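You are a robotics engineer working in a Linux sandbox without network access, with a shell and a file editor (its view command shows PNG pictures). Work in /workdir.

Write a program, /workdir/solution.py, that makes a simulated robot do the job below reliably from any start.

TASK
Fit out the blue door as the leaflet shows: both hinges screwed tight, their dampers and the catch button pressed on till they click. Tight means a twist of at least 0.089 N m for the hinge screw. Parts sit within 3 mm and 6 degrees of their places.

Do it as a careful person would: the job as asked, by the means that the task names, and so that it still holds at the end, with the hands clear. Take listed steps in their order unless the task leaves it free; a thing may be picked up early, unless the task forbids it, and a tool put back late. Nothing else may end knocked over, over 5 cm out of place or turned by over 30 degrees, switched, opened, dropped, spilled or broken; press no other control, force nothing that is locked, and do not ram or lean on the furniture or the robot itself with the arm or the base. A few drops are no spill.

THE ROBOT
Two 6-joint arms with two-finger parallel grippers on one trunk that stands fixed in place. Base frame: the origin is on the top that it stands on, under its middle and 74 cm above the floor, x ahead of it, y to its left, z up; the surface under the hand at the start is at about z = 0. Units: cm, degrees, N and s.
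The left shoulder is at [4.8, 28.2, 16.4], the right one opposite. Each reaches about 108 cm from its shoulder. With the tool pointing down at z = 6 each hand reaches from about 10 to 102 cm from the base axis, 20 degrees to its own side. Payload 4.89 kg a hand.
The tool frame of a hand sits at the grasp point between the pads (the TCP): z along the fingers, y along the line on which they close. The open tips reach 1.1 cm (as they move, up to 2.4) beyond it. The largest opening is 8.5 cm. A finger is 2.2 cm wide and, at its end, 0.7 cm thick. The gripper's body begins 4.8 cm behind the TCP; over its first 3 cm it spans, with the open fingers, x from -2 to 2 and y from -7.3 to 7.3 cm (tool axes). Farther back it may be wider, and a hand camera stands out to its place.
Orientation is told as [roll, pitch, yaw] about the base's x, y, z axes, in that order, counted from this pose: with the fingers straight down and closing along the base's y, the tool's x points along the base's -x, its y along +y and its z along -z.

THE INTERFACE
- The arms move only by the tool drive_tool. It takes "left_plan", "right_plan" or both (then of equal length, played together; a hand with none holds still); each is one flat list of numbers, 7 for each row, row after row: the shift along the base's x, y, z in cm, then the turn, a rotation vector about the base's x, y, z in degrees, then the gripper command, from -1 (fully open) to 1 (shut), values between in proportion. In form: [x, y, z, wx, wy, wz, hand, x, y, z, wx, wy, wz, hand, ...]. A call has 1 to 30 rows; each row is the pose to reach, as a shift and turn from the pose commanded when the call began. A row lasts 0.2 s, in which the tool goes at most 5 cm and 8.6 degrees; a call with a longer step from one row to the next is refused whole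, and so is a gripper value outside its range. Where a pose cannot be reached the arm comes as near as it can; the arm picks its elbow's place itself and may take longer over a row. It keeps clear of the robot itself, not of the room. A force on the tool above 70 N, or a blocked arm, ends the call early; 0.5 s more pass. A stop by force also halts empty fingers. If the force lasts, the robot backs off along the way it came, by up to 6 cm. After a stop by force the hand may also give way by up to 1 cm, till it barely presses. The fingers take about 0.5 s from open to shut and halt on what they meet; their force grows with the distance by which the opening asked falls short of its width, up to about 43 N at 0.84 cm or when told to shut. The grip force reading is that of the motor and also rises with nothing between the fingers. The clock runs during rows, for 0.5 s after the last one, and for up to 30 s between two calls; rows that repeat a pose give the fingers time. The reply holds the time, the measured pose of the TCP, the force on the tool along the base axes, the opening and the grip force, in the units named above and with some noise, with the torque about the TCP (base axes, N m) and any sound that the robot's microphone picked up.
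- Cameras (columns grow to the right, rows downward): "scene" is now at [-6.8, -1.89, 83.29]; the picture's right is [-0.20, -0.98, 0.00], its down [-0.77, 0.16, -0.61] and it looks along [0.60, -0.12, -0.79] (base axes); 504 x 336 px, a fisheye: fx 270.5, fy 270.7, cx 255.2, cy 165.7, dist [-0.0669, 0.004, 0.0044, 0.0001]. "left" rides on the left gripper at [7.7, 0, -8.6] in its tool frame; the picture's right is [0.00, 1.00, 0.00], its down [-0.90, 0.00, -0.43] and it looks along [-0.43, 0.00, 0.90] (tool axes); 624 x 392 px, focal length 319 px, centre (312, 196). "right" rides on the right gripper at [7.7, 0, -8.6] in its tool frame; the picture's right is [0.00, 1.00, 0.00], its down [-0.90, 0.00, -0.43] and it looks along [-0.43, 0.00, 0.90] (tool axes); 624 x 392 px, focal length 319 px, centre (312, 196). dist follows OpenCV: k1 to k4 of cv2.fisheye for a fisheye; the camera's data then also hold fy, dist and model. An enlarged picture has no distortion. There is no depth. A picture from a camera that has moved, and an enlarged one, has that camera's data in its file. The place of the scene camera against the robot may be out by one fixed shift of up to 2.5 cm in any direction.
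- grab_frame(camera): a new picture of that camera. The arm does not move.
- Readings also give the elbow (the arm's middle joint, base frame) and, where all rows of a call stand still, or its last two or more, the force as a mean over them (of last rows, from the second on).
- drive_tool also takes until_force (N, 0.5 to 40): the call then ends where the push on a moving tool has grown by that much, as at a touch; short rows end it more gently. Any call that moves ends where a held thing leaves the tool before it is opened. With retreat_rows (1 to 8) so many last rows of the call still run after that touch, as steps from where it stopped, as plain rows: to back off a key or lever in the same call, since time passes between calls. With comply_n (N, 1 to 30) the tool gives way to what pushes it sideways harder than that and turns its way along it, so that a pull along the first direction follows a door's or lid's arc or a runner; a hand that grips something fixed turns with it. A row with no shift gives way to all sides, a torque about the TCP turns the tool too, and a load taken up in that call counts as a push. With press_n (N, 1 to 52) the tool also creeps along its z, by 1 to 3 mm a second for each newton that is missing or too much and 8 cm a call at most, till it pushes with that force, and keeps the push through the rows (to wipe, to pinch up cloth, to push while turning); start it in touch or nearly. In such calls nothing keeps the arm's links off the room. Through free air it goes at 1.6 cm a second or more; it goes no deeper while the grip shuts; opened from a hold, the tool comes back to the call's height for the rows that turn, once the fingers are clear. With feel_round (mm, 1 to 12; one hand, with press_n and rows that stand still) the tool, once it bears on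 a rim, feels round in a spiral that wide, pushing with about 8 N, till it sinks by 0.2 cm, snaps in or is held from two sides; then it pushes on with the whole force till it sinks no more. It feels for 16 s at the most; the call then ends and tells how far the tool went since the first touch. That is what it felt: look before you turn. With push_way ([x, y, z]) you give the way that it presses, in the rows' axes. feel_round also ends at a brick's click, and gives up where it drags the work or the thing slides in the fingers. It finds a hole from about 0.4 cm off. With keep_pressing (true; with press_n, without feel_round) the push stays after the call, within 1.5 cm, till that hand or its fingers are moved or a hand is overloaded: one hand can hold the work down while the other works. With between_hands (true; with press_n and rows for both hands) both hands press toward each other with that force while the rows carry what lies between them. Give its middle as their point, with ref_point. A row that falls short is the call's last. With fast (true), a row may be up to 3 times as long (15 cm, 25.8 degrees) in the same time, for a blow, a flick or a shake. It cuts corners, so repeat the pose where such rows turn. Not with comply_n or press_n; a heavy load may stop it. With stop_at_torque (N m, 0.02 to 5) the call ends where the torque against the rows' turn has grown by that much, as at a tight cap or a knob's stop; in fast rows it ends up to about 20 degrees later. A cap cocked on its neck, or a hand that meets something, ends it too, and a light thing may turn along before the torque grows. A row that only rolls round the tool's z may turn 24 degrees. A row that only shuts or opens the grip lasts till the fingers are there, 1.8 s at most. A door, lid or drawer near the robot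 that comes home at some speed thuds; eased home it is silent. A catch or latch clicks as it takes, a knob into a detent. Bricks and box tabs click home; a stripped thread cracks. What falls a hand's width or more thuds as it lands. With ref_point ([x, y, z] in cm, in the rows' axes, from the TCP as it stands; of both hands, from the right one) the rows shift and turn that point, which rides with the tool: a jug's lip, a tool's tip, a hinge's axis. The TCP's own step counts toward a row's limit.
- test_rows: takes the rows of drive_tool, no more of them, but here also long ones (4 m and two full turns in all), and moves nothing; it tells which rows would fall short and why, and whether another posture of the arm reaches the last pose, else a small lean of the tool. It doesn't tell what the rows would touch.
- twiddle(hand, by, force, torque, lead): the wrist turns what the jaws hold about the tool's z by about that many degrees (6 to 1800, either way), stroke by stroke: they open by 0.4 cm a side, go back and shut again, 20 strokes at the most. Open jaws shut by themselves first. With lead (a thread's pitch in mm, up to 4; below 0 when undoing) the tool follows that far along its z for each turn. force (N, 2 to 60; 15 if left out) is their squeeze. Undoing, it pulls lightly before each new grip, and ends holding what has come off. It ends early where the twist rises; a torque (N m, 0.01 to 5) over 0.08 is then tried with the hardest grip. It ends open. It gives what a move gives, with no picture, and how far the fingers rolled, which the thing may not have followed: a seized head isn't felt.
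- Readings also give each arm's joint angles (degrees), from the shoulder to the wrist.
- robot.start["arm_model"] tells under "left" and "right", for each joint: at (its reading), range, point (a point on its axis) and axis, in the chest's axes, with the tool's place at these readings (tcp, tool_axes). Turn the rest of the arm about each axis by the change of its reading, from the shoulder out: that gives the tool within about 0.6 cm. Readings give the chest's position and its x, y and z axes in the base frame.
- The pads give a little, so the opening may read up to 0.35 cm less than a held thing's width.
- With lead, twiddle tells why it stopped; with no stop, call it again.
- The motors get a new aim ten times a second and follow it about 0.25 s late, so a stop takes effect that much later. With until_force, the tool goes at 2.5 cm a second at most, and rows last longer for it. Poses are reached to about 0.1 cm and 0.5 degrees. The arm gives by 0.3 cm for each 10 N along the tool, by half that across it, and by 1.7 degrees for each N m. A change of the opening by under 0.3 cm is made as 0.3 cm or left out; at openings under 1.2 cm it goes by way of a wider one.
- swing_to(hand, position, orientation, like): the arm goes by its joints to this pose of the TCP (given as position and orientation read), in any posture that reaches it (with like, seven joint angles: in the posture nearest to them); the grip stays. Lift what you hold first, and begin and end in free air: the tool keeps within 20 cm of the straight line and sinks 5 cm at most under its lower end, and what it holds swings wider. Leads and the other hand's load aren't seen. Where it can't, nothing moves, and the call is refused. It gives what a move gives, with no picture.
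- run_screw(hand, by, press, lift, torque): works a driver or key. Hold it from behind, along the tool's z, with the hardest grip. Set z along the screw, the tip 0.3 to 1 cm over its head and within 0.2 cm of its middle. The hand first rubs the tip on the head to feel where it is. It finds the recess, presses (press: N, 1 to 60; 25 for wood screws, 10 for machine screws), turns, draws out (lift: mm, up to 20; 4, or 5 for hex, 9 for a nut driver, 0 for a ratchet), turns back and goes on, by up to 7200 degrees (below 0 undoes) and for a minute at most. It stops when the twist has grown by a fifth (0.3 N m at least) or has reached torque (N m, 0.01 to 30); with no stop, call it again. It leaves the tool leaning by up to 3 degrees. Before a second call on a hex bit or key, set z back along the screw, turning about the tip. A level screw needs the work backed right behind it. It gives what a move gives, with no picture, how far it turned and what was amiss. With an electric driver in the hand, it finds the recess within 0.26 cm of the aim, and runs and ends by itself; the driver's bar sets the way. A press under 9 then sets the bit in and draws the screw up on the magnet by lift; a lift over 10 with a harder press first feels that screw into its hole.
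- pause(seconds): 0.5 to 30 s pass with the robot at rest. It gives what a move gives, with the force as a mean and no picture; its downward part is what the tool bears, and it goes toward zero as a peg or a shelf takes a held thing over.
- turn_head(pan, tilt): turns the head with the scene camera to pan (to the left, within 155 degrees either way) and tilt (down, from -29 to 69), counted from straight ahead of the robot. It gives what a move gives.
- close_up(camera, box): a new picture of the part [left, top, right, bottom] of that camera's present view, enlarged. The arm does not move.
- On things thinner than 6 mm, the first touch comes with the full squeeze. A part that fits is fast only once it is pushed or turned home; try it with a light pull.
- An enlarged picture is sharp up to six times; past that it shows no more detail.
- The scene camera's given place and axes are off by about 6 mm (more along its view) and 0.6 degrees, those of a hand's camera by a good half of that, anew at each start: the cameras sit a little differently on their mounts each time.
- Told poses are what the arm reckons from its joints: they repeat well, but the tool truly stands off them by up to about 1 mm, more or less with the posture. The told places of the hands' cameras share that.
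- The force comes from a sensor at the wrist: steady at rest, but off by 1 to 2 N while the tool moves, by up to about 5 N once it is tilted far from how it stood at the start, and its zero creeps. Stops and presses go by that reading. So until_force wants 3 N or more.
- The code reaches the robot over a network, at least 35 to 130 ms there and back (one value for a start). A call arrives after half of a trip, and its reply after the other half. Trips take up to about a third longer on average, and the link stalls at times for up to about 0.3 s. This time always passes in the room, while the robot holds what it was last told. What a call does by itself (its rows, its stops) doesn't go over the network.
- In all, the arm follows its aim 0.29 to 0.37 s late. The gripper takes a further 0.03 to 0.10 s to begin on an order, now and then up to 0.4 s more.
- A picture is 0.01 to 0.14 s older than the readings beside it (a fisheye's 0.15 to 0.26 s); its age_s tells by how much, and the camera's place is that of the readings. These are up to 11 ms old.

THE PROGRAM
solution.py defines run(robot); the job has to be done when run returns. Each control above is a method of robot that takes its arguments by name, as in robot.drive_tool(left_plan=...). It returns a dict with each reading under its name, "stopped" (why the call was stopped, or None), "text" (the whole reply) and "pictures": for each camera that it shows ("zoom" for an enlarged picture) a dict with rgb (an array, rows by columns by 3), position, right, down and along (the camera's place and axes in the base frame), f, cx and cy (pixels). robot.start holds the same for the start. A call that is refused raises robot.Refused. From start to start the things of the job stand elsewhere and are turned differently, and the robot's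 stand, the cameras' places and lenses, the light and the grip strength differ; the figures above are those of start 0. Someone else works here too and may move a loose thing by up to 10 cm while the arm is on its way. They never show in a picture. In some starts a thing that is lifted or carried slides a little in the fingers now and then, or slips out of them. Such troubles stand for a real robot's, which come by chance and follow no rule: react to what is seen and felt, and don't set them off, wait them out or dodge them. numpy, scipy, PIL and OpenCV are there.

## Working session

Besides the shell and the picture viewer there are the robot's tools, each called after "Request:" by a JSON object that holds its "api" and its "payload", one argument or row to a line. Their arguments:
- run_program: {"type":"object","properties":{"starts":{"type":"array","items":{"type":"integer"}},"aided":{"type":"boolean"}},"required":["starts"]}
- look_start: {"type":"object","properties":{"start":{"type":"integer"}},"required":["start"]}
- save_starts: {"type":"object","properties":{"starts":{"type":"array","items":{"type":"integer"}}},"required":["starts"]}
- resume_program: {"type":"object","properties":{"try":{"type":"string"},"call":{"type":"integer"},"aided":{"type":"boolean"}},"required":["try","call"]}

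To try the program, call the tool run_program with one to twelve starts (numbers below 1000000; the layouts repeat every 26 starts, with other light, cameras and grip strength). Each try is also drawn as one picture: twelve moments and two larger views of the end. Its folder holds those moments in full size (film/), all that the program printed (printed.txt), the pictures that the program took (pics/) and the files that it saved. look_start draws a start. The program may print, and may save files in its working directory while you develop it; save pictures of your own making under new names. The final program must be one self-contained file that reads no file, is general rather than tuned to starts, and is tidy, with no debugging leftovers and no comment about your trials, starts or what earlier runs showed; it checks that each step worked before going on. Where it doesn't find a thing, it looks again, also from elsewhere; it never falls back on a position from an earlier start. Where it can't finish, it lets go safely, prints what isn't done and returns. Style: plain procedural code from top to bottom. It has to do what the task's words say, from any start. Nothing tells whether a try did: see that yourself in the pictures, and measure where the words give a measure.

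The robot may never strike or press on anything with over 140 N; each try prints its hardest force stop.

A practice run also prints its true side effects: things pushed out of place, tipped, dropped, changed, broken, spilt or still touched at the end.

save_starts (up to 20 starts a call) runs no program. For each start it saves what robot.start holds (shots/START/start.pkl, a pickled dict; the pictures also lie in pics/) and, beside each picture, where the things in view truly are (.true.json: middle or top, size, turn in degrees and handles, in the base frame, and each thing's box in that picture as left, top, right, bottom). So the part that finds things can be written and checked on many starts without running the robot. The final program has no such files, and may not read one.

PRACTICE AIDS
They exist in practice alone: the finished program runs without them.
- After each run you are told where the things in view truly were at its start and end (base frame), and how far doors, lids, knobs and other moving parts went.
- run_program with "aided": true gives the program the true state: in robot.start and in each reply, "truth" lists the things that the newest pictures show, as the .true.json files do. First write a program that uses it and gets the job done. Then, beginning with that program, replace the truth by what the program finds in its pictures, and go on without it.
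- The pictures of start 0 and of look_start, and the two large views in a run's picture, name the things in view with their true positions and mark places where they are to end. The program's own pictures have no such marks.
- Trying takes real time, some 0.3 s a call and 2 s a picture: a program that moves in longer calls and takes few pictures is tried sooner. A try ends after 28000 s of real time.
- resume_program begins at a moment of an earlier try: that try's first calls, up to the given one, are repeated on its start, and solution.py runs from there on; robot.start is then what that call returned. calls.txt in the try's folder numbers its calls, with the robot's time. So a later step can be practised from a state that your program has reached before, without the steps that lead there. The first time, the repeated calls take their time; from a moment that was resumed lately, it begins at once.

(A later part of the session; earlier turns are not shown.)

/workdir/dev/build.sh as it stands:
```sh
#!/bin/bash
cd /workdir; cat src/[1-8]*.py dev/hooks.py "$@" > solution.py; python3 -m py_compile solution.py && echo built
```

```bash
cd /workdir && cat dev/hooks.py && cat dev/resume.py && cat dev/tz.py && ls runs | tail -5 && ls dev
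```

```text
import pickle, time, re, os
np.set_printoptions(suppress=True, linewidth=200, precision=3)
def record(view, rgb):
    n = state["shots"] = state.get("shots", 0) + 1
    view["n"] = n
    d = {k: v for k, v in view.items() if k in ("hand", "tool", "opening", "camera", "f", "centre")}
    d["tag"] = state.get("tag", "")
    d["jpg"] = cv2.imencode(".png", rgb[..., ::-1])[1]
    pickle.dump(d, open("v%03d_%s.pkl" % (n, d["tag"]), "wb"))
    note("   view", n, d["tag"])
def tag(t): state["tag"] = t
_call = call
_log = open("log.txt", "w")
_t0 = time.time()
def note(*a): print(*a, file=_log, flush=True)
def checkpoint(name, **extra):
    d = {k: v for k, v in state.items() if k not in ("robot", "reply")}
    d["last"] = {k: v for k, v in state["reply"].items() if k != "pictures"}
    d["start"] = {k: v for k, v in state["robot"].start.items()}
    d["start"]["pictures"] = {k: {**p, "rgb": np.zeros(p["rgb"].shape[:2] + (0,))} for k, p in d["start"]["pictures"].items()}
    pickle.dump((d, extra), open("ck%04d_%s.pkl" % (state.get("calls", 0), name), "wb"))
    note("CHECKPOINT", state.get("calls", 0), name, "real %.0f cpu %.0f" % (time.time() - _t0, time.process_time()))
def call(name, **arguments):
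    try: reply = _call(name, **arguments)
    except Exception as e:
        note("REFUSED", name, e); raise
    if reply.get("stopped") == "refused":
        note("REFUSED", name, reply["text"]); return reply
    state["calls"] = state.get("calls", 0) + 1
    if name == "test_rows":
        if "every row is in reach" not in reply["text"]: note("NOREACH", state["calls"], reply["text"].replace("\n", " | ")[:500])
    elif name != "close_up":
        h = arguments.get("hand") or ("left" if "left_plan" in arguments else "right")
        opts = {k: v for k, v in arguments.items() if "plan" not in k}
        extra = [l for l in reply["text"].split("\n") if l.startswith("heard") or not ("joints allow" in l or any(l.startswith(p) for p in ("left_", "right_", "clock", "chest", "head")))]
        if h + "_position" in reply:
            note(state["calls"], state.get("tag", ""), h[0], "t", reply["clock"], "n", len(arguments.get(h + "_plan", [])) // 7, opts or "", "p", np.round(tool(h)[:3, 3], 2), "o", reply[h + "_orientation"], "F", reply[h + "_contact_force"],
             "Tq", reply[h + "_torque"], "w", reply[h + "_width"], "g", reply[h + "_finger_force"], "J", np.round(reply[h + "_joint angles"]).astype(int), "|", reply["stopped"] or "", " ".join(extra)[:300])
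    return reply
# usage: resume.py checkpoint.pkl  -> builds solution.py that goes on from that checkpoint (call number in its name)
import sys, base64, zlib, subprocess
blob = base64.b85encode(zlib.compress(open(sys.argv[1], 'rb').read(), 9)).decode()
extra = open(sys.argv[2]).read() if len(sys.argv) > 2 else ''
open('/tmp/res.py', 'w').write('''
import base64, zlib
BLOB = %r
class Proxy:
    def __init__(self, robot, start): self.__dict__.update(r=robot, start=start)
    def __getattr__(self, n): return getattr(self.r, n)
def restore(robot):
    d, extra = pickle.loads(zlib.decompress(base64.b85decode(BLOB)))
    start = d.pop("start")
    state.update(d); state.update(robot=Proxy(robot, start))
    for t in state["things"]: t["shape"] = SHAPES[t["kind"]]
    state["reply"] = robot.start if "left_position" in robot.start else state.get("last")
    if isinstance(state["lost"], bool): state["lost"] = tool("right")[:3, 3] if state["lost"] else None
    return extra
def run(robot):
    extra = restore(robot)
    if "part" in extra:
        if settle(**extra):
            attach(extra["part"], seat_at(extra["part"]["kind"], extra["place"])); state["step"] = state.get("step", 0) + 1
    steps = list(STEPS)[state.get("step", len(fitted())):][:LIMIT]
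    while steps and do_step(*steps[0]):
        print(steps[0][0], "done", state["reply"]["clock"])
        steps.pop(0); state["step"] = state.get("step", 0) + 1
    for hand in SIDE: park(hand)
    checkpoint("end")
    print("Not done:", [s[0] for s in steps])
LIMIT = 13
''' % blob + extra)
subprocess.run(['/workdir/dev/build.sh', '/tmp/res.py'])
import sys,re,glob,numpy as np
rec=[]
for r in sys.argv[1:]:
    groups=[];last=None
    for l in open('/workdir/runs/%s/log.txt'%r):
        m=re.match(r'(\d+) (\w+) (\w) t \S+ n (\d+) (.*?)p \[(.*?)\] o \[(.*?)\] F \[(.*?)\] Tq \[(.*?)\] w (\S+) g (\S+) J.*?\|(.*)',l)
        if m:
            q=dict(c=int(m[1]),tag=m[2],h=m[3],n=int(m[4]),opt=m[5],z=float(m[6].split()[2]),yaw=float(m[7].split(',')[2]),w=float(m[10]),g=float(m[11]),stop='stopped in' in m[12],fz=float(m[8].split(',')[2]),hard='passed its limit' in m[12])
            if q['tag']=='tighten' and groups: groups[-1][2].append(q)
            last=q
        if l.startswith('flange'): groups.append((last['z'],float(l.split()[1]),[]))
    out=[]
    for zt,fl,rows in groups:
        if not rows: continue
        s=''
        for i,q in enumerate(rows):
            if i and q['g']>10 and rows[i-1]['g']<10:
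                p=rows[i-1]; nx=rows[i+1] if i+1<len(rows) else q
                kind='miss' if q['w']<.5 else 'off' if nx['w']<.5 else 'hard' if nx['hard'] else 'ok'
                rec.append((p['z']-zt,q['z']-p['z'],nx['z']-p['z'],kind,len(s)))
                s+={'miss':'M','off':'O','hard':'H'}.get(kind) or ('(%d)'%abs((nx['yaw']-q['yaw']+180)%360-180) if 'torque' in nx['opt'] else '.')
        out.append('%s%s/%d'%(rows[0]['h'],s,len(rows)))
    print(r[4:],' '.join(out))
for lo in np.arange(0,.14,.01):
    ks=[x for x in rec if lo-1e-6<=x[0]<lo+.01-1e-6]
    if ks: print('%.2f'%lo,{k:[x[3] for x in ks].count(k) for k in sorted(set(x[3] for x in ks))},'ride>.035: %d'%sum(x[1]>.035 for x in ks),'end',np.percentile([x[2] for x in ks if x[3]=='ok'],[0,50,100]).round(2))
051_start149
051_start152
051_start153
051_start154
052_start0
arm.py
build.sh
c1.py
calib1.py
calib2.py
calib3.py
calib4.py
calls.sh
cals.pkl
dbg.py
devhooks.py
e1.py
e10.py
e11.py
e12.py
e13.py
e14.py
e15.py
e16.py
e17.py
e2.py
e3.py
e4.py
e5.py
e6.py
e7.py
e8.py
e9.py
hooks.py
lib.py
lib0.py
m2.py
m3.py
m_hinge.py
meas.py
models.py
mont.py
notes.sh
p1.py
p2.py
planlib.py
resume.py
s1.py
show.py
sol_049.py
sol_051.py
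src_049
t.py
t_cand.py
t_fixed.py
t_loc.py
t_ov.py
t_plan.py
takes.py
tq.py
truthall.py
tz.py
vis.py
work0.py
```

```bash
cd /workdir && cat src/2models.py src/4look.py src/7grip.py
```

```text
# ---------------------------------------------------------------- the parts, in cm

# The door's frame lies in the middle of its top, with x toward the edge that takes the hinges.
CUPS = [np.array([9.75, y, 0.0]) for y in (8.5, -8.5)]
FLANGE_HOLES = [np.array([-0.55, y, 0.0]) for y in (2.6, -2.6)]
HOLES = [cup + hole + 0.21 * Z for cup in CUPS for hole in FLANGE_HOLES]
BUTTON_HOLE = np.array([-9.2, 0.0, 0.0])
DOOR_TOP, BOARD_TOP = 1.8, 0.9
DOOR = shape([block((-12, 12), (-14.9, 14.9), (-DOOR_TOP, 0))],
             holes=[circle(1.755, -0.09, *c[:2]) for c in CUPS] + [circle(0.51, -0.06, *BUTTON_HOLE[:2])]
             + [circle(0.21, -0.09, *(c + h)[:2]) for c in CUPS for h in FLANGE_HOLES], sunk=0.2)
DOOR_FACE = shape([block((-11.6, 11.6), (-14.5, 14.5), (-0.02, 0))])
DOOR_MARKS = shape([block((-0.25, 1.25), (-5.6, 5.6), (-0.02, 0))] + [lathe((r, -0.02), (r, 0), x=p[0], y=p[1]) for r, p in
                   [(1.85, c) for c in CUPS] + [(0.6, BUTTON_HOLE)] + [(0.3, c + h) for c in CUPS for h in FLANGE_HOLES]])

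# The hinge's frame lies in the cup's middle, level with the underside of the flanges, with x along the arm.
HINGE = shape([lathe((1.62, -1.15), (1.72, -1.05), (1.72, 0.2)),
               block((-1.4, 0.4), (1.66, 3.55), (0, 0.21)), block((-1.4, 0.4), (-3.55, -1.66), (0, 0.21)),
               block((-0.4, 1.1), (-0.555, 0.555), (-0.3, 0.92), 0.18), block((1.06, 1.9), (-0.665, 0.665), (0.25, 1.22), 0.15),
               block((1.83, 7.18), (-0.7, 0.7), (0.64, 1.66), 0.06)],
              rims=[circle(1.49, 0.2), circle(0.305, 1.68, 6.6)] + [circle(r, z, *h[:2]) for h in FLANGE_HOLES for r, z in ((0.35, 0.21), (0.28, 0.13))],
              sunk=0.1)

# The damper stands on z = 0 with its plunger toward -x. Its seat is given in the hinge's frame.
DAMPER_SEAT = [4.5, 0, 0.88]
DAMPER = shape([block((-1.5, 1.5), (-1.15, 1.15), (0.78, 1.9), 0.2),
                apply(spin(-90 * Y), lathe((0.25, 1.4), (0.25, 2.41))) + 1.35 * Z,
                block((-1.5, 1.5), (0.76, 1.15), (0, 0.8), 0.06), block((-1.5, 1.5), (-1.15, -0.76), (0, 0.8), 0.06)])

# The frames of the screw and the button lie under their heads, with z away from the shank.
SCREW = shape([lathe((0.44, 0), (0.44, 0.32), (0.38, 0.4), (0.28, 0.44)), lathe((0.18, -1.2), (0.245, -1.13), (0.245, 0))])
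LYING = 79.0
BUTTON = shape([lathe((1.0, 0), (1.0, 0.81), (0.91, 0.9)), lathe((0.41, -1.0), (0.49, -0.92), (0.49, 0))], rims=[circle(0.755, 0.96)])

# The boards, the driver and the leaflet have their frames on the table. The leaflet's foot runs along y, and it leans toward +x.
BOARD = block((-13.5, 13.5), (-11, 11), (0, BOARD_TOP))
BARE_BOARD = shape([BOARD])
HINGE_BOARD = shape([BOARD] + [lathe((2.3, BOARD_TOP), (2.3, 2.1), x=-7.5, y=y) for y in (4.8, -4.8)])
SCREW_BOARD = shape([BOARD, block((7.9, 10.1), (-6.35, 6.35), (BOARD_TOP, 1.5)), lathe((1.15, BOARD_TOP), (1.15, 2.0), x=2.0, y=5.55)])
DRIVER = shape([apply(spin(-90 * X), lathe((1.3, -0.8), (1.8, 1.8), (1.8, 4.2), (1.0, 5.0))) + 1.65 * Z, block((-0.4, 0.4), (-4.8, -0.8), (0, 1.6))])
BOARD_LABEL = shape([block((-13.15, -11.9), (-4.65, 4.65), (BOARD_TOP - 0.02, BOARD_TOP))])
LEAFLET = shape([np.array([[x, y, z] for x, z in ((0, 0), (0, 0.4), (14.5, 26.8), (19.3, 26.8), (19.3, 0)) for y in (-21, 21)], float)])
LEAFLET_FOOT = shape([np.array([[x, y, z] for x, z in ((0, 0), (0, 0.3), (2.0, 3.7), (2.0, 0)) for y in (-21, 21)], float)])
BEFORE_LEAFLET = shape([block((-2, 2), (-27, 27), (0, 1))])
SHAPES = {"door": DOOR, "hinge board": HINGE_BOARD, "screw board": SCREW_BOARD, "driver": DRIVER, "leaflet": LEAFLET,
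          "hinge": HINGE, "screw": SCREW, "damper": DAMPER, "button": BUTTON}
# How many there are of each part, its middle, and how far round that a picture of it should reach.
PARTS = {"hinge": (2, [2.72, 0, 0.25], 6.0), "damper": (2, [-0.45, 0, 0.95], 3.2), "button": (1, [0, 0, 0], 2.4), "screw": (4, [0, 0, -0.38], 2.0)}

# ---------------------------------------------------------------- looking

MOUNT = pose(np.array([[0, 1, 0], [-0.9027, 0, -0.4303], [-0.4303, 0, 0.9027]]).T, [7.67, 0, -8.62])


def snap(hand, point, radius):
    """An enlarged picture from a hand's camera that shows radius cm around a point."""
    lens, camera = state["robot"].start["pictures"][hand], tool(hand) @ state["mount"][hand]
    size = np.array(lens["rgb"].shape[1::-1])
    seen = apply(inverse(camera), point)
    half = size / size[1] * np.clip(lens["f"] * radius / seen[2], size[1] / 12, size[1] / 2)
    middle = np.clip(seen[:2] / seen[2] * lens["f"] + [lens["cx"], lens["cy"]], half, size - half)
    picture = call("close_up", camera=hand, box=[int(round(b)) for b in (*(middle - half), *(middle + half))])["pictures"]["zoom"]
    view = {"hand": hand, "tool": tool(hand), "opening": float(reading(hand, "width")), "camera": camera, "f": picture["f"],
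            "centre": np.array([picture["cx"], picture["cy"]]) - 0.5, "tones": tones(picture["rgb"]), "slopes": {}}
    record(view, picture["rgb"])  # DEV
    return view


def screened(views, own=None):
    """The views, with the fingers and the known things but one as screens that hide what lies behind them."""
    result = []
    for view in views:
        to_camera, load = inverse(view["camera"]), state["load"][view["hand"]]
        bodies = [placed(solid(f), to_camera @ view["tool"]) for part in (PAD, KNUCKLE, LINKS) for f in both_fingers(part, view["opening"])]
        things = [(t, t["pose"]) for t in state["things"]] + ([(load, view["tool"] @ load["held"])] if load else [])
        bodies += [placed(s, to_camera @ T, 0.04) for t, T in things if t is not own for s in t["shape"]["solids"]]
        outlines = [pixels(view, np.maximum(b["points"], [-np.inf, -np.inf, 1])) for b in bodies]
        result.append({**view, "screens": [b["planes"] for b, uv in zip(bodies, outlines)
                                           if (uv.max(0) > 0).all() and (uv.min(0) < view["tones"].shape[1::-1]).all()]})
    return result


def slant(azimuth, tilt):
    """The line of sight of a camera that stands toward azimuth, so many degrees off the vertical."""
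    return turn(azimuth * Z) @ turn(tilt * Y) @ -Z


def look(hand, point, radius, ray, distance, yaw=None):
    """A picture of a point along a ray, past the fingers; None if the hand cannot get there."""
    yaw = lean_and_twist(state["aim"][hand][:3, :3])[1] if yaw is None else yaw
    for twist in yaw + np.array([0, 45, -45, 90, -90, 135, -135, 180]):
        R = facing(twist, 11.4 - np.degrees(np.arctan2(ray @ turn(twist * Z) @ X, -ray[2])))
        if travel(hand, pose(R, point - distance * ray - R @ state["mount"][hand][:3, 3])):
            return snap(hand, point, radius)
    return None


def look_round(hand, point, radius, first):
    """Pictures of a point from three sides, avoiding those from which a fixed thing hides it."""
    distance = max(20, 4.2 * radius)
    walls = [placed(s, t["pose"]) for t in state["things"] if t["kind"] in ("door", "driver", "leaflet") for s in t["shape"]["solids"]]
    views = []
    for side in first + np.array([0, 120, 240]):
        for aside, tilt in ((0, 26), (30, 26), (-30, 26), (0, 16), (55, 26), (-55, 26), (0, 6)):
            ray = slant(side + aside, tilt)
            if any(hidden(s["planes"], point - distance * ray, point[None], 0.05)[0] for s in walls):
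                continue
            view = look(hand, point, radius, ray, distance)
            if view:
                views.append(view)
                break
    return views


def overview(aside=0.0, yaw=0.0):
    """Pictures of the whole table from high above."""
    views = []
    for hand, side in SIDE.items():
        for x, y in ((25, 42), (40, 42), (55, 42), (55, 14), (40, 14), (25, 14)):
            views.append(look(hand, np.array([x + aside, (y + aside) * side, 0]), 15, -Z, 46, yaw))
    return [v for v in views if v]


def calibrate(hand, is_first):
    """Learn how a camera sits on its hand from pictures of the door's holes, and bring both hands to one frame."""
    side, views = SIDE[hand], []
    near, far = CUPS[::side]
    for spot, yaw, azimuth, tilt, distance in ((near, 0, 0, 0, 20), (near, -85, 95, 16, 17), (near, -140, 40, 18, 17), (far, -85, 60, 5, 20),
                                               (far, 0, 180, 30, 18), (far, 85, 265, 25, 18), (near, 85, 200, 20, 17), (BUTTON_HOLE, 0, 0, 12, 20)):
        views.append(look(hand, apply(door()["pose"], spot), 2.8, slant(azimuth * side, tilt), distance, yaw * side))
    views.append(look(hand, door()["pose"][:3, 3], 20, -Z, 40, 0))
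    views = [v for v in views if v]

    def place(x, view):
        return inverse(view["tool"] @ MOUNT @ nudge(x[6:])) @ door()["pose"] @ nudge(x[:6])

    x, share = align([(DOOR, v, place) for v in views], [0.5, 0.5, 0.03, 0.01, 0.01, 1.5] + [0.5] * 6,
                     [1, 0.7, 0.5, 0.3, 0.2, 0.12, 0.08, 0.06], 0.06)
    note("cal", hand, len(views), x, share)  # DEV
    seen = door()["pose"] @ nudge(x[:6])
    if is_first:
        door()["pose"] = pose(seen[:3, :3], [*seen[:2, 3], DOOR_TOP])
    state["mount"][hand] = MOUNT @ nudge(x[6:])
    state["offset"][hand] = door()["pose"][:3, 3] - seen[:3, 3]
    state["aim"][hand] = shift(state["offset"][hand]) @ state["aim"][hand]


def wake(robot):
    """Set up the state and lift both hands above everything on the table."""
    state.update(robot=robot, reply=robot.start, things=[], failed=[], lost=None, clicks=0, surveys=0, aim={}, resting={})
    for name, value in (("opening", WIDEST), ("mount", MOUNT), ("offset", np.zeros(3)), ("load", None)):
        state[name] = dict.fromkeys(SIDE, value)
    for hand in SIDE:
        state["aim"][hand] = tool(hand)
        state["resting"][hand] = np.vstack(arm_lines(hand, solve_joints(hand, rest_pose(hand), reading(hand, "joint angles"))))
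        move(hand, raised(tool(hand), HIGH + 2))

# ---------------------------------------------------------------- choosing a grasp

def askew_holds(T):
    """Holds on a lying screw from every side: with the pads on both ends, or, as a last resort, on one end alone."""
    points, ways = np.vstack([s["points"] for s in SCREW["solids"]]), []
    for askew in range(15, 166, 5):
        way, across = (T[:3, :3].T @ turn(a * Z) @ T[:3, 0] for a in (askew, askew + 90))
        depth, side = points @ way, points @ across
        ends = [side[depth < depth.min() + 0.07], side[depth > depth.max() - 0.07]]
        low, high = max(e.min() for e in ends) - 0.9, min(e.max() for e in ends) + 0.9
        middle = way * (depth.min() + depth.max()) / 2 + across * (low + high) / 2
        ways.append((T, middle, way, np.ptp(depth), (high - low) / 2, ROUGH + abs(np.sin(np.radians(2 * askew))) / 2 + 0.3))
        if askew % 15 == 0:
            ways.append((T, middle, way, np.ptp(depth), np.ptp(side) / 2 + 0.7, ROUGH + 4))
    return ways


def holds(part):
    """Ways to hold a part: its pose, the middle between the pads and the line of closing in its frame,
    the width, how far the pads may be off centre, and a cost."""
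    kind, T = part["kind"], part["pose"]
    if kind == "hinge":
        return [(T, [x, 0, 1.1], Y, 1.4, 0, (x - 3.2) / 8) for x in (3.2, 4.2, 5.4)] + [(T, [-0.5, y, 0.1], X, 1.8, 0.3, ROUGH) for y in (2.9, -2.9)]
    if kind == "damper":
        return [(T, [x, 0, 1.35], Y, 2.3, 0, abs(x) / 3) for x in (0, 0.7, -0.7)] + [(T, [-0.45, 0, 1.35], X, 3.9, 0.7, ROUGH)]
    head = ([0, 0, 0.16], X, 0.88, 0.85, 0) if kind == "screw" else ([0, 0, 0.5], X, 2.0, 0.75, 0)
    upright = abs(T[2, 2]) > 0.85
    level = unit(np.cross(T[:3, 2], X if upright else Z))
    T = pose(np.c_[level, np.cross(T[:3, 2], level), T[:3, 2]], T[:3, 3])
    turns = [T @ spin(a * Z) for a in range(0, 180, 15)] if upright else [T]
    ways = [(P, *head) for P in turns]
    if kind == "screw" and T[2, 2] < 0.6:
        ways += [(P, [0, 0, -0.65], X, 0.49, 0.85, ROUGH + 2 * (T[2, 2] > -0.3)) for P in turns]
    return ways + (askew_holds(T) if kind == "screw" and not upright else [])


def grasps(part):
    """The grasps of a part that keep clear of everything else, the best first."""
    depths = {"hinge": (0.45, 0.15), "damper": (0.45, 0.2), "button": (0.3, 0.05), "screw": (0.27, 0.1)}[part["kind"]]
    others, found = obstacles(part), []
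    for (T, middle, way, width, leeway, cost), depth in itertools.product(holds(part), depths):
        y = T[:3, :3] @ way
        if abs(y[2]) > 0.7:
            continue
        up = unit(Z - y[2] * y)
        pitches = (0, 15, -15) if cost > ROUGH else (0, 10, -10, 20, -20, 30, -30, 40, -40, 45, 50, 55, 60)
        choices = [(flip, pitch, part_off * leeway) for flip, pitch, part_off in itertools.product((1, -1), pitches, (0, 0.5, -0.5, 0.8, -0.8, 1, -1) if leeway else (0,))
                   if pitch * part_off < 30]
        poses = []
        for flip, pitch, offset in choices:
            R = np.c_[np.cross(flip * y, -up), flip * y, -up] @ turn(pitch * Y)
            poses.append(pose(R, apply(T, middle) - R @ [offset, 0, tip_length(width) - depth]))
        shut = clouds_at(poses, hand_cloud(width))
        room = clearance(shut, others, 0.6)
        keep = np.flatnonzero((room > 0.07) & (clearance(shut, [placed(s, T, 0.03) for s in part["shape"]["solids"]], 0.1) > -0.03))
        for slack in (0.5, 0.27) if len(keep) else ():
            wide = clouds_at([poses[i] for i in keep], hand_cloud(width + 2 * slack))
            gaps = np.min([room[keep]] + [clearance(wide + d * up, others, 0.6) for d in (0, 0.8, 2)], axis=0)
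            found += [{"cost": cost + 3 * (depths[0] - depth) + abs(choices[i][1]) / 100 + choices[i][2] ** 2 / 3 - 2 * gap - slack + 0.03 / gap ** 2,
                       "tool": poses[i], "held": inverse(poses[i]) @ T, "contact": apply(inverse(poses[i]) @ T, middle),
                       "width": width, "opening": width + 2 * slack, "up": up, "rough": cost >= ROUGH or depth < 0.12, "gap": gap}
                      for i, gap in zip(keep, gaps) if gap > 0.07]
    for grasp in found:
        grasp["cost"] += sum(np.linalg.norm((grasp["tool"] - T) * [5, 5, 5, 1]) < 3 for T in state["failed"])
    return sorted(found, key=lambda g: g["cost"])


def in_reach(hand, poses):
    """Whether the hand can come down to the first of these poses and go on through the others."""
    above = raised(poses[0], 9)
    return any(all(follow(hand, line(state["aim"][hand], above, long_way, 2.0) + [T], False) for T in poses) for long_way in windings(hand, above))


def best_place(part, grasp, places, hand, limit=np.inf):
    """Of the places, the one to which a hand best brings a part that it holds so, with its cost; None if there is none.

    A place is a cost and the poses that the part is to go through there.
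    """
    back = inverse(grasp["held"])
    ends = [(cost + 2 * (1 + (poses[0] @ back)[2, 2]), poses) for cost, poses in places if (poses[0] @ back)[2, 2] < -0.7]
    ends = [(cost, poses) for cost, poses in ends if cost < limit]
    if not ends:
        return None
    cloud = apply(back, hand_cloud(grasp["width"] + 0.7))
    gaps = clearance(clouds_at(np.concatenate([poses for _, poses in ends]), cloud), obstacles(part), 0.6).reshape(len(ends), -1).min(1)
    ranked = sorted(((cost + 0.6 - gap, poses) for (cost, poses), gap in zip(ends, gaps) if gap > 0.2), key=lambda r: r[0])
    return next(((cost, poses) for cost, poses in ranked[:12] if cost < limit and in_reach(hand, [P @ back for P in poses])), None)


def choose(part, options, places, hand):
    """The best grasp from which the hand can bring the part to one of the places; None if there is none."""
    best, least = None, np.inf
    for grasp in options:
        if grasp["cost"] > least:
            break
        end = best_place(part, grasp, places, hand, least - grasp["cost"] - 0.05)
        if end and in_reach(hand, [grasp["tool"]]):
            best, least = {**grasp, "hand": hand}, grasp["cost"] + end[0]
    return best


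def free_spot(part, hand):
    """A point of the door where there is room to lay a part down."""
    others = [middle_of(t["kind"], t["pose"]) for t in state["things"] if t["kind"] in PARTS and t is not part]
    return max((apply(door()["pose"], [-4.5, y * SIDE[hand], 0]) for y in (6, -6, 10)), key=lambda p: min([np.linalg.norm(p - q) for q in others] + [7]))


def resting_places(part, hand):
    """How a part can be laid down on the door so that it is easier to take: head or top toward the arm, or upward."""
    kind, spot = part["kind"], free_spot(part, hand)
    tilts = {"screw": {0: 0, LYING: 1, 100: 3, 120: 5}, "button": {0: 0, 90: 2, 105: 4}, "damper": {0: 0, 90: 2, -90: 2}, "hinge": {17: 0}}[kind]
    ways = [(turn(tilt * (Y if kind == "hinge" else -X)), cost) for tilt, cost in tilts.items()] + [(holds(part)[0][0][:3, :3], 8)]
    places = []
    for (R, cost), yaw in itertools.product(ways, range(0, 360, 20)):
        R = turn(yaw * Z) @ R
        T = pose(R, spot - R @ PARTS[kind][1])
        astray = np.linalg.norm(R[:2, 2]) - R[:2, 2] @ (turn(75 * SIDE[hand] * Z) @ X)[:2]
        places.append((cost + 2 * astray, [shift((DOOR_TOP - lowest(kind, T)) * Z) @ T]))
    return places


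def plan(part, goals):
    """A grasp that takes the part straight to one of its goals, or else one that lays it down for a better grasp."""
    options, hands = grasps(part), nearer_first(part["pose"][:3, 3])
    firm = [g for g in options if not g["rough"] and g["gap"] > 0.15]
    if part["kind"] == "screw":
        firm = [g for g in firm if angle(g["held"][:3, 2], MOUNT[:3, 3] - g["contact"]) > 28]
    tries = [(hand, direct) for hand in hands for direct in (True, False)]
    for hand, direct in sorted(tries, key=lambda t: not t[1]) if part.get("laid") else tries:
        grasp = choose(part, firm, goals, hand) if direct else choose(part, options, resting_places(part, hand), hand)
        if grasp:
            return {**grasp, "direct": direct}
    return None
```

```bash
cd /workdir && cat dev/notes.sh dev/calls.sh && python3 dev/tz.py $(cd runs; ls -d 051_*) | tail -18
```

```text
#!/bin/bash
grep -vE "^[0-9]+ |^   view|^$|^cand|^door|^leaflet|^driver|^board|^dict_keys" /workdir/runs/$1/log.txt | sed 's/  */ /g' | cut -c1-${2:-150}
#!/bin/bash
# calls.sh try from to
awk -v a=$2 -v b=$3 '/^[0-9]+ /{n=$1} n>=a && n<=b' /workdir/runs/$1/log.txt | sed 's/  */ /g; s/ J \[[^]]*\]//; s/\[ /[/g; s/ \]/]/g; s/stopped in row/STOP/; s/(.... hand)//; s/(..... hand)//' | cut -c1-${4:-200}
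start134 l.......(4)../64 l.......(6)../66 r.....(33)../60 r.......(16)../60
start135 l.../49 l.../47 l.M/12 rO.O./48 r...(3)../56 l......(7)../75 r........(7)../87 r../34 r...(28)../58
start140 l...(1)../50 l...(2)../50 r......O.OOOO.OOO.(0)../188 r......O.(0)../99
start142 
start143 l......(4)../79 l........(1)../75 r/18 r........(5)/109 l.../37 l...(9)../38 r.........(2)../90
start144 l.....(6)../62 l.......(1)../82 r.........(1)../112 r..../60 r...O..(1)../66
start145 l........(1)../113 l.....(1)../58 r......(9)../71 r.....(1)../66
start147 l.......(8)../65 l.....O..(1)../83 r........(4)../70 r.......(2)../65
start149 l.......(10)../56 l.....(1)../72 r.....(22)../52 r...(3)../52
start152 l......(8)../85 l/18 l.......(7).O./99 r........(0)../91 r./23 r../30 r...(0)../34
start153 l.....(24)../64 l/18 l.......(1)../74 r.....(0)../76 r./23 r./23 r...(0)../44
start154 l........(6)../79 l........(67)../83 r.......(4)../62 r......(1)../74
0.06 {'ok': 24} ride>.035: 0 end [-0.04 -0.02  0.01]
0.07 {'ok': 73} ride>.035: 0 end [-0.05 -0.02  0.01]
0.08 {'ok': 105} ride>.035: 0 end [-0.05 -0.02  0.01]
0.09 {'off': 2, 'ok': 94} ride>.035: 2 end [-0.05 -0.02  0.01]
0.10 {'off': 5, 'ok': 99} ride>.035: 5 end [-0.04 -0.02  0.02]
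0.11 {'miss': 1, 'off': 7, 'ok': 35} ride>.035: 7 end [-0.07 -0.02  0.01]
```

```bash
cd /workdir && awk '/^29[0-9] |^3[0-8][0-9] /{p=1} /^39[0-9] /{exit} p' runs/051_start142/log.txt | grep -v "   view" | sed -E 's/ Tq \[[^]]*\]//; s/ J \[[^]]*\]//' | cut -c1-170 | head -120
```

```text
292 see_screw r t 379.0 n 6  p [ 59.69 -23.7    7.05] o [-0.3, 34.2, 0.0] F [0.6, 1.8, -1.8] w 8.51 g 0.0 |  
located screw [ 50.908 -28.068   0.357] from [ 50.898 -28.017   0.357] tilt 79.0 share 0.32
PLAN screw {'cost': -0.03, 'contact': [-0.85, 0.0, 2.18], 'width': 0.88, 'opening': 1.88, 'up': [0.0, 0.0, 1.0], 'rough': False, 'gap': 0.33, 'hand': 'right', 'direct': T
294 take_screw r t 385.6 n 3  p [ 59.69 -23.7    7.05] o [-0.3, 34.2, 0.0] F [0.4, 2.0, -1.7] w 1.84 g 0.0 |  
296 take_screw r t 388.6 n 11  p [ 54.89 -25.03   5.74] o [-11.2, 35.3, 45.2] F [0.7, 1.1, -1.5] w 1.84 g 0.0 |  
297 take_screw r t 391.5 n 11  p [ 51.01 -26.12   4.79] o [-0.3, 59.9, 88.9] F [0.3, 0.6, -0.6] w 1.84 g 0.1 |  
hover [0.001 0.144 0.   ] 0.0 share 0.47
299 take_screw r t 392.9 n 3  p [ 50.95 -26.     4.06] o [-0.3, 59.9, 88.8] F [0.1, 0.3, -0.4] w 1.84 g 0.1 |  
300 take_screw r t 397.0 n 17 {'until_force': 5} p [ 50.95 -25.95   2.36] o [-0.3, 59.9, 88.8] F [0.2, 0.5, -0.1] w 1.84 g 0.1 |  
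301 take_screw r t 398.5 n 3  p [ 50.95 -25.95   2.35] o [-0.3, 59.9, 88.8] F [-0.3, 0.6, 0.0] w 0.87 g 40.1 |  
302 take_screw r t 400.0 n 4  p [ 50.93 -25.94   4.78] o [-0.3, 59.9, 88.8] F [-0.2, 0.3, -1.1] w 0.87 g 41.1 |  
304 set_screw r t 404.1 n 15  p [45.91 -8.26  7.28] o [-38.9, 3.2, 8.1] F [0.4, -0.3, -0.6] w 0.87 g 41.3 |  
305 set_screw r t 407.8 n 15  p [40.92  9.31  8.51] o [0.2, -19.0, -70.3] F [0.5, -0.6, -0.2] w 0.87 g 40.8 |  
wide [-0.022 -0.002] yaw 0.01 share 0.87
track door [ 0.021 -0.04  -0.003] [-0.36, 0.0] share 0.40
load screw [ 0.007  0.004 -0.001] [-3.175  1.654  0.623] share 0.59 plain 0.56
309 set_screw r t 410.2 n 4  p [39.78 12.65  7.99] o [-2.2, -20.8, -71.9] F [0.5, -0.6, -0.1] w 0.87 g 40.4 |  
310 set_screw r t 411.7 n 4  p [39.77 12.61  5.61] o [-2.2, -20.8, -71.9] F [0.1, 0.0, 0.7] w 0.87 g 40.5 |  
311 set_screw r t 414.1 n 11 {'until_force': 6} p [39.81 12.66  4.96] o [-2.1, -20.8, -72.0] F [0.0, 0.2, 0.7] w 0.87 g 41.1 | stopped in row 9 (right hand): the force on
entry [0. 0. 0.] [0.001 0.03  0.003]
312 set_screw r t 417.0 n 11  p [40.93 12.58  4.94] o [-2.3, -21.0, -111.9] F [0.6, -1.4, 2.0] w 0.87 g 40.5 |  
313 set_screw r t 418.5 n 4  p [40.93 12.57  4.97] o [-2.3, -20.6, -111.9] F [0.6, 1.5, -6.7] w 0.87 g 40.8 |  
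pull 7.4
314 set_screw r t 420.2 n 5  p [40.94 12.61  4.95] o [-2.3, -20.7, -111.9] F [-0.1, 1.7, 1.6] w 0.87 g 40.7 |  
315 set_screw r t 421.7 n 3  p [40.97 12.61  4.84] o [-2.3, -20.8, -111.9] F [0.1, 0.8, -0.5] w 1.56 g 0.1 |  
316 set_screw r t 423.2 n 4  p [40.96 12.59  7.78] o [-2.3, -20.8, -111.9] F [0.5, 0.2, -0.9] w 1.56 g 0.1 |  
CHECKPOINT 316 screw real 564 cpu 65
318 see_screw r t 443.9 n 16  p [ 23.27 -37.39  12.42] o [-0.2, -12.7, -112.1] F [0.2, 0.4, -0.3] w 1.56 g 0.0 |  
321 see_screw r t 447.9 n 14  p [ 26.91 -37.5   15.02] o [-3.3, -2.4, -33.9] F [0.2, 0.5, 0.1] w 1.56 g 0.0 |  
322 see_screw r t 451.2 n 13  p [ 29.53 -37.59  12.42] o [0.1, -4.4, 22.7] F [0.6, 0.1, 0.7] w 1.56 g 0.0 |  
325 see_screw r t 453.5 n 7  p [ 36.75 -41.37   8.11] o [0.1, 27.9, 22.7] F [0.0, 1.1, -0.9] w 1.56 g 0.1 |  
located screw [ 26.825 -37.807   1.257] from [ 26.825 -37.833   1.257] tilt 79.0 share 0.39
track screw board [0. 0. 0.] [] share 0.00
PLAN screw {'cost': 0.01, 'contact': [-0.85, -0.0, 2.18], 'width': 0.88, 'opening': 1.88, 'up': [0.0, 0.0, 1.0], 'rough': False, 'gap': 0.3, 'hand': 'right', 'direct': Tr
327 take_screw r t 460.7 n 3  p [ 36.74 -41.37   8.11] o [0.1, 27.8, 22.7] F [0.3, 1.4, -1.1] w 1.84 g 0.0 |  
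329 take_screw r t 463.8 n 11  p [ 28.65 -38.22   5.82] o [0.0, 54.9, -12.3] F [0.5, 3.1, -1.9] w 1.84 g 0.2 |  
hover [ 0.066 -0.05   0.   ] 0.4 share 0.49
331 take_screw r t 465.2 n 3  p [ 28.66 -38.21   5.13] o [0.0, 54.9, -11.7] F [0.4, 2.9, -1.3] w 1.84 g 0.0 |  
332 take_screw r t 469.5 n 18 {'until_force': 5} p [ 28.69 -38.24   3.32] o [0.0, 54.9, -11.7] F [0.0, 3.0, -1.4] w 1.84 g 0.1 |  
333 take_screw r t 471.0 n 3  p [ 28.69 -38.24   3.32] o [0.0, 54.9, -11.7] F [-0.1, 3.2, -1.2] w 0.87 g 40.6 |  
334 take_screw r t 472.5 n 4  p [ 28.73 -38.24   5.82] o [0.0, 54.9, -11.7] F [0.5, 3.4, -2.1] w 0.87 g 41.0 |  
336 set_screw r t 475.6 n 11  p [ 34.68 -16.9    8.19] o [20.8, 15.5, 20.4] F [0.1, 1.4, -0.4] w 0.87 g 40.6 |  
337 set_screw r t 478.5 n 11  p [41.39  7.23  8.33] o [-0.6, -24.0, 50.5] F [-0.2, 0.5, 1.4] w 0.87 g 40.7 |  
wide [0.007 0.031] yaw 0.43 share 0.91
track door [ 0.022 -0.021 -0.022] [0.03, 0.0] share 0.50
load screw [-0.007  0.001 -0.001] [-0.364  1.16   0.632] share 0.72 plain 0.72
341 set_screw r t 481.0 n 4  p [39.23  4.54  7.87] o [-1.1, -24.9, 50.7] F [0.3, 1.1, 1.3] w 0.87 g 40.7 |  
342 set_screw r t 482.5 n 4  p [39.17  4.51  5.43] o [-1.3, -25.3, 51.3] F [0.1, 1.0, 1.7] w 0.87 g 41.2 |  
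343 set_screw r t 484.4 n 11 {'until_force': 6} p [39.17  4.55  4.87] o [-1.3, -25.2, 51.3] F [0.6, 1.2, 1.7] w 0.87 g 40.3 | stopped in row 7 (right hand): the force on 
entry [0. 0. 0.] [ 0.002 -0.007  0.033]
344 set_screw r t 487.3 n 11  p [38.55  5.58  4.83] o [-1.2, -25.4, 11.1] F [0.0, 0.2, 4.3] w 0.87 g 40.5 |  
345 set_screw r t 488.8 n 4  p [38.57  5.57  4.9 ] o [-1.3, -25.1, 11.1] F [-0.3, -0.8, -5.6] w 0.87 g 40.2 |  
pull 7.3
346 set_screw r t 490.5 n 5  p [38.58  5.56  4.85] o [-1.2, -25.3, 11.1] F [0.2, -1.1, 3.9] w 0.87 g 40.8 |  
347 set_screw r t 492.0 n 3  p [38.58  5.57  4.72] o [-1.2, -25.3, 11.1] F [0.6, -0.1, 2.0] w 1.56 g 0.1 |  
348 set_screw r t 493.5 n 4  p [38.57  5.55  7.83] o [-1.2, -25.3, 11.1] F [0.1, -0.1, 1.3] w 1.56 g 0.1 |  
CHECKPOINT 348 screw real 697 cpu 89
350 see_screw r t 508.0 n 8  p [ 43.47 -14.37   8.86] o [-0.1, 16.9, 10.9] F [0.5, 1.2, -0.9] w 1.56 g 0.1 |  
353 see_screw r t 510.1 n 6  p [ 40.42 -26.66  12.49] o [-0.1, -13.4, 11.0] F [0.6, 0.7, 0.8] w 1.56 g 0.0 |  
356 see_screw r t 512.5 n 8  p [ 48.31 -28.11   8.  ] o [-0.1, 31.8, 10.9] F [0.2, 1.7, -0.9] w 1.56 g 0.0 |  
located screw [ 39.037 -23.944   1.257] from [ 38.999 -23.968   1.257] tilt 79.0 share 0.44
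track screw board [ 0.003  0.023 -0.071] [] share 0.38
PLAN screw {'cost': -1.55, 'contact': [0.0, 0.0, 2.18], 'width': 0.88, 'opening': 1.88, 'up': [0.0, 0.0, 1.0], 'rough': False, 'gap': 0.57, 'hand': 'right', 'direct': Fal
358 take_screw r t 521.3 n 3  p [ 48.31 -28.11   8.  ] o [-0.1, 31.7, 10.9] F [0.2, 1.8, -1.1] w 1.84 g 0.1 |  
360 take_screw r t 523.5 n 7  p [ 38.51 -23.99   6.07] o [-0.2, -0.1, 9.9] F [1.1, 0.5, 0.3] w 1.84 g 0.1 |  
hover [0.043 0.034 0.   ] 0.3 share 0.46
362 take_screw r t 524.9 n 3  p [ 38.61 -23.95   5.35] o [-0.2, -0.1, 9.9] F [0.7, 0.4, 0.6] w 1.84 g 0.1 |  
363 take_screw r t 529.2 n 18 {'until_force': 5} p [ 38.54 -24.     3.52] o [-0.2, -0.1, 9.9] F [0.9, 0.8, 0.5] w 1.84 g 0.0 |  
364 take_screw r t 530.7 n 3  p [ 38.54 -24.     3.52] o [-0.2, -0.1, 10.4] F [0.6, 0.5, 0.5] w 0.87 g 40.4 |  
365 take_screw r t 532.2 n 4  p [ 38.5  -24.01   6.07] o [-0.2, -0.1, 10.4] F [1.0, 0.5, -0.4] w 0.87 g 40.9 |  

367 lay_screw r t 536.0 n 15  p [26.78 -6.66  6.01] o [-0.1, -0.2, 109.5] F [1.4, 0.3, -0.1] w 0.87 g 41.0 |  
368 lay_screw r t 539.9 n 23 {'until_force': 4} p [26.83 -6.63  4.39] o [-0.1, -0.2, 109.5] F [0.8, 0.6, 0.9] w 0.87 g 40.8 | stopped in row 17 (right hand): the force on
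369 lay_screw r t 541.4 n 3  p [26.83 -6.63  4.39] o [-0.1, -0.2, 109.5] F [0.7, 0.3, 0.6] w 1.6 g 0.1 |  
370 lay_screw r t 542.9 n 4  p [26.81 -6.65  7.42] o [-0.1, -0.2, 109.5] F [0.9, 0.2, -0.4] w 1.6 g 0.2 |  
CHECKPOINT 370 screw real 792 cpu 109
372 see_screw r t 554.7 n 13  p [27.17  3.49  8.8 ] o [-0.6, 35.4, 64.1] F [0.5, 0.0, -0.9] w 1.6 g 0.0 |  
375 see_screw r t 557.2 n 8  p [22.94 -2.63 12.93] o [-0.2, -10.4, 64.2] F [0.7, 0.7, 0.4] w 1.6 g 0.1 |  
378 see_screw r t 559.2 n 6  p [36.91 -5.33 10.36] o [-0.1, 9.3, 64.3] F [0.3, 0.3, -0.1] w 1.6 g 0.0 |  
located screw [26.68  -6.2    2.157] from [26.646 -6.11   2.128] tilt 79.0 share 0.35
track door [0. 0. 0.] [0.03, 0.0] share 0.00
PLAN screw {'cost': -0.03, 'contact': [-0.85, 0.0, 2.18], 'width': 0.88, 'opening': 1.88, 'up': [0.0, 0.0, 1.0], 'rough': False, 'gap': 0.33, 'hand': 'right', 'direct': T
380 take_screw r t 564.9 n 3  p [36.9  -5.33 10.36] o [-0.1, 9.2, 64.3] F [0.1, 0.4, 0.1] w 1.88 g 0.1 |  
382 take_screw r t 568.5 n 14  p [31.54 -6.85  8.29] o [25.3, 18.0, -5.8] F [0.4, 1.5, 0.5] w 1.88 g 0.0 |  
383 take_screw r t 571.8 n 13  p [27.42 -8.08  6.66] o [-0.3, 60.3, -68.7] F [0.1, 3.5, 0.7] w 1.88 g 0.1 |  
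hover [-0.021 -0.064  0.   ] 1.2 share 0.69
385 take_screw r t 573.2 n 3  p [27.37 -8.24  5.93] o [-0.2, 60.3, -69.6] F [-0.6, 3.5, 0.8] w 1.88 g 0.0 |  
386 take_screw r t 577.5 n 18 {'until_force': 5} p [27.34 -8.05  4.05] o [-0.2, 60.3, -69.6] F [0.2, 3.2, 0.8] w 1.88 g 0.0 |  
387 take_screw r t 579.0 n 3  p [27.34 -8.06  4.05] o [-0.2, 60.3, -69.6] F [0.0, 3.4, 1.1] w 0.87 g 41.0 |  
388 take_screw r t 580.5 n 4  p [27.34 -8.07  6.56] o [-0.2, 60.3, -69.6] F [0.0, 3.5, 0.5] w 0.87 g 41.3 |  
```

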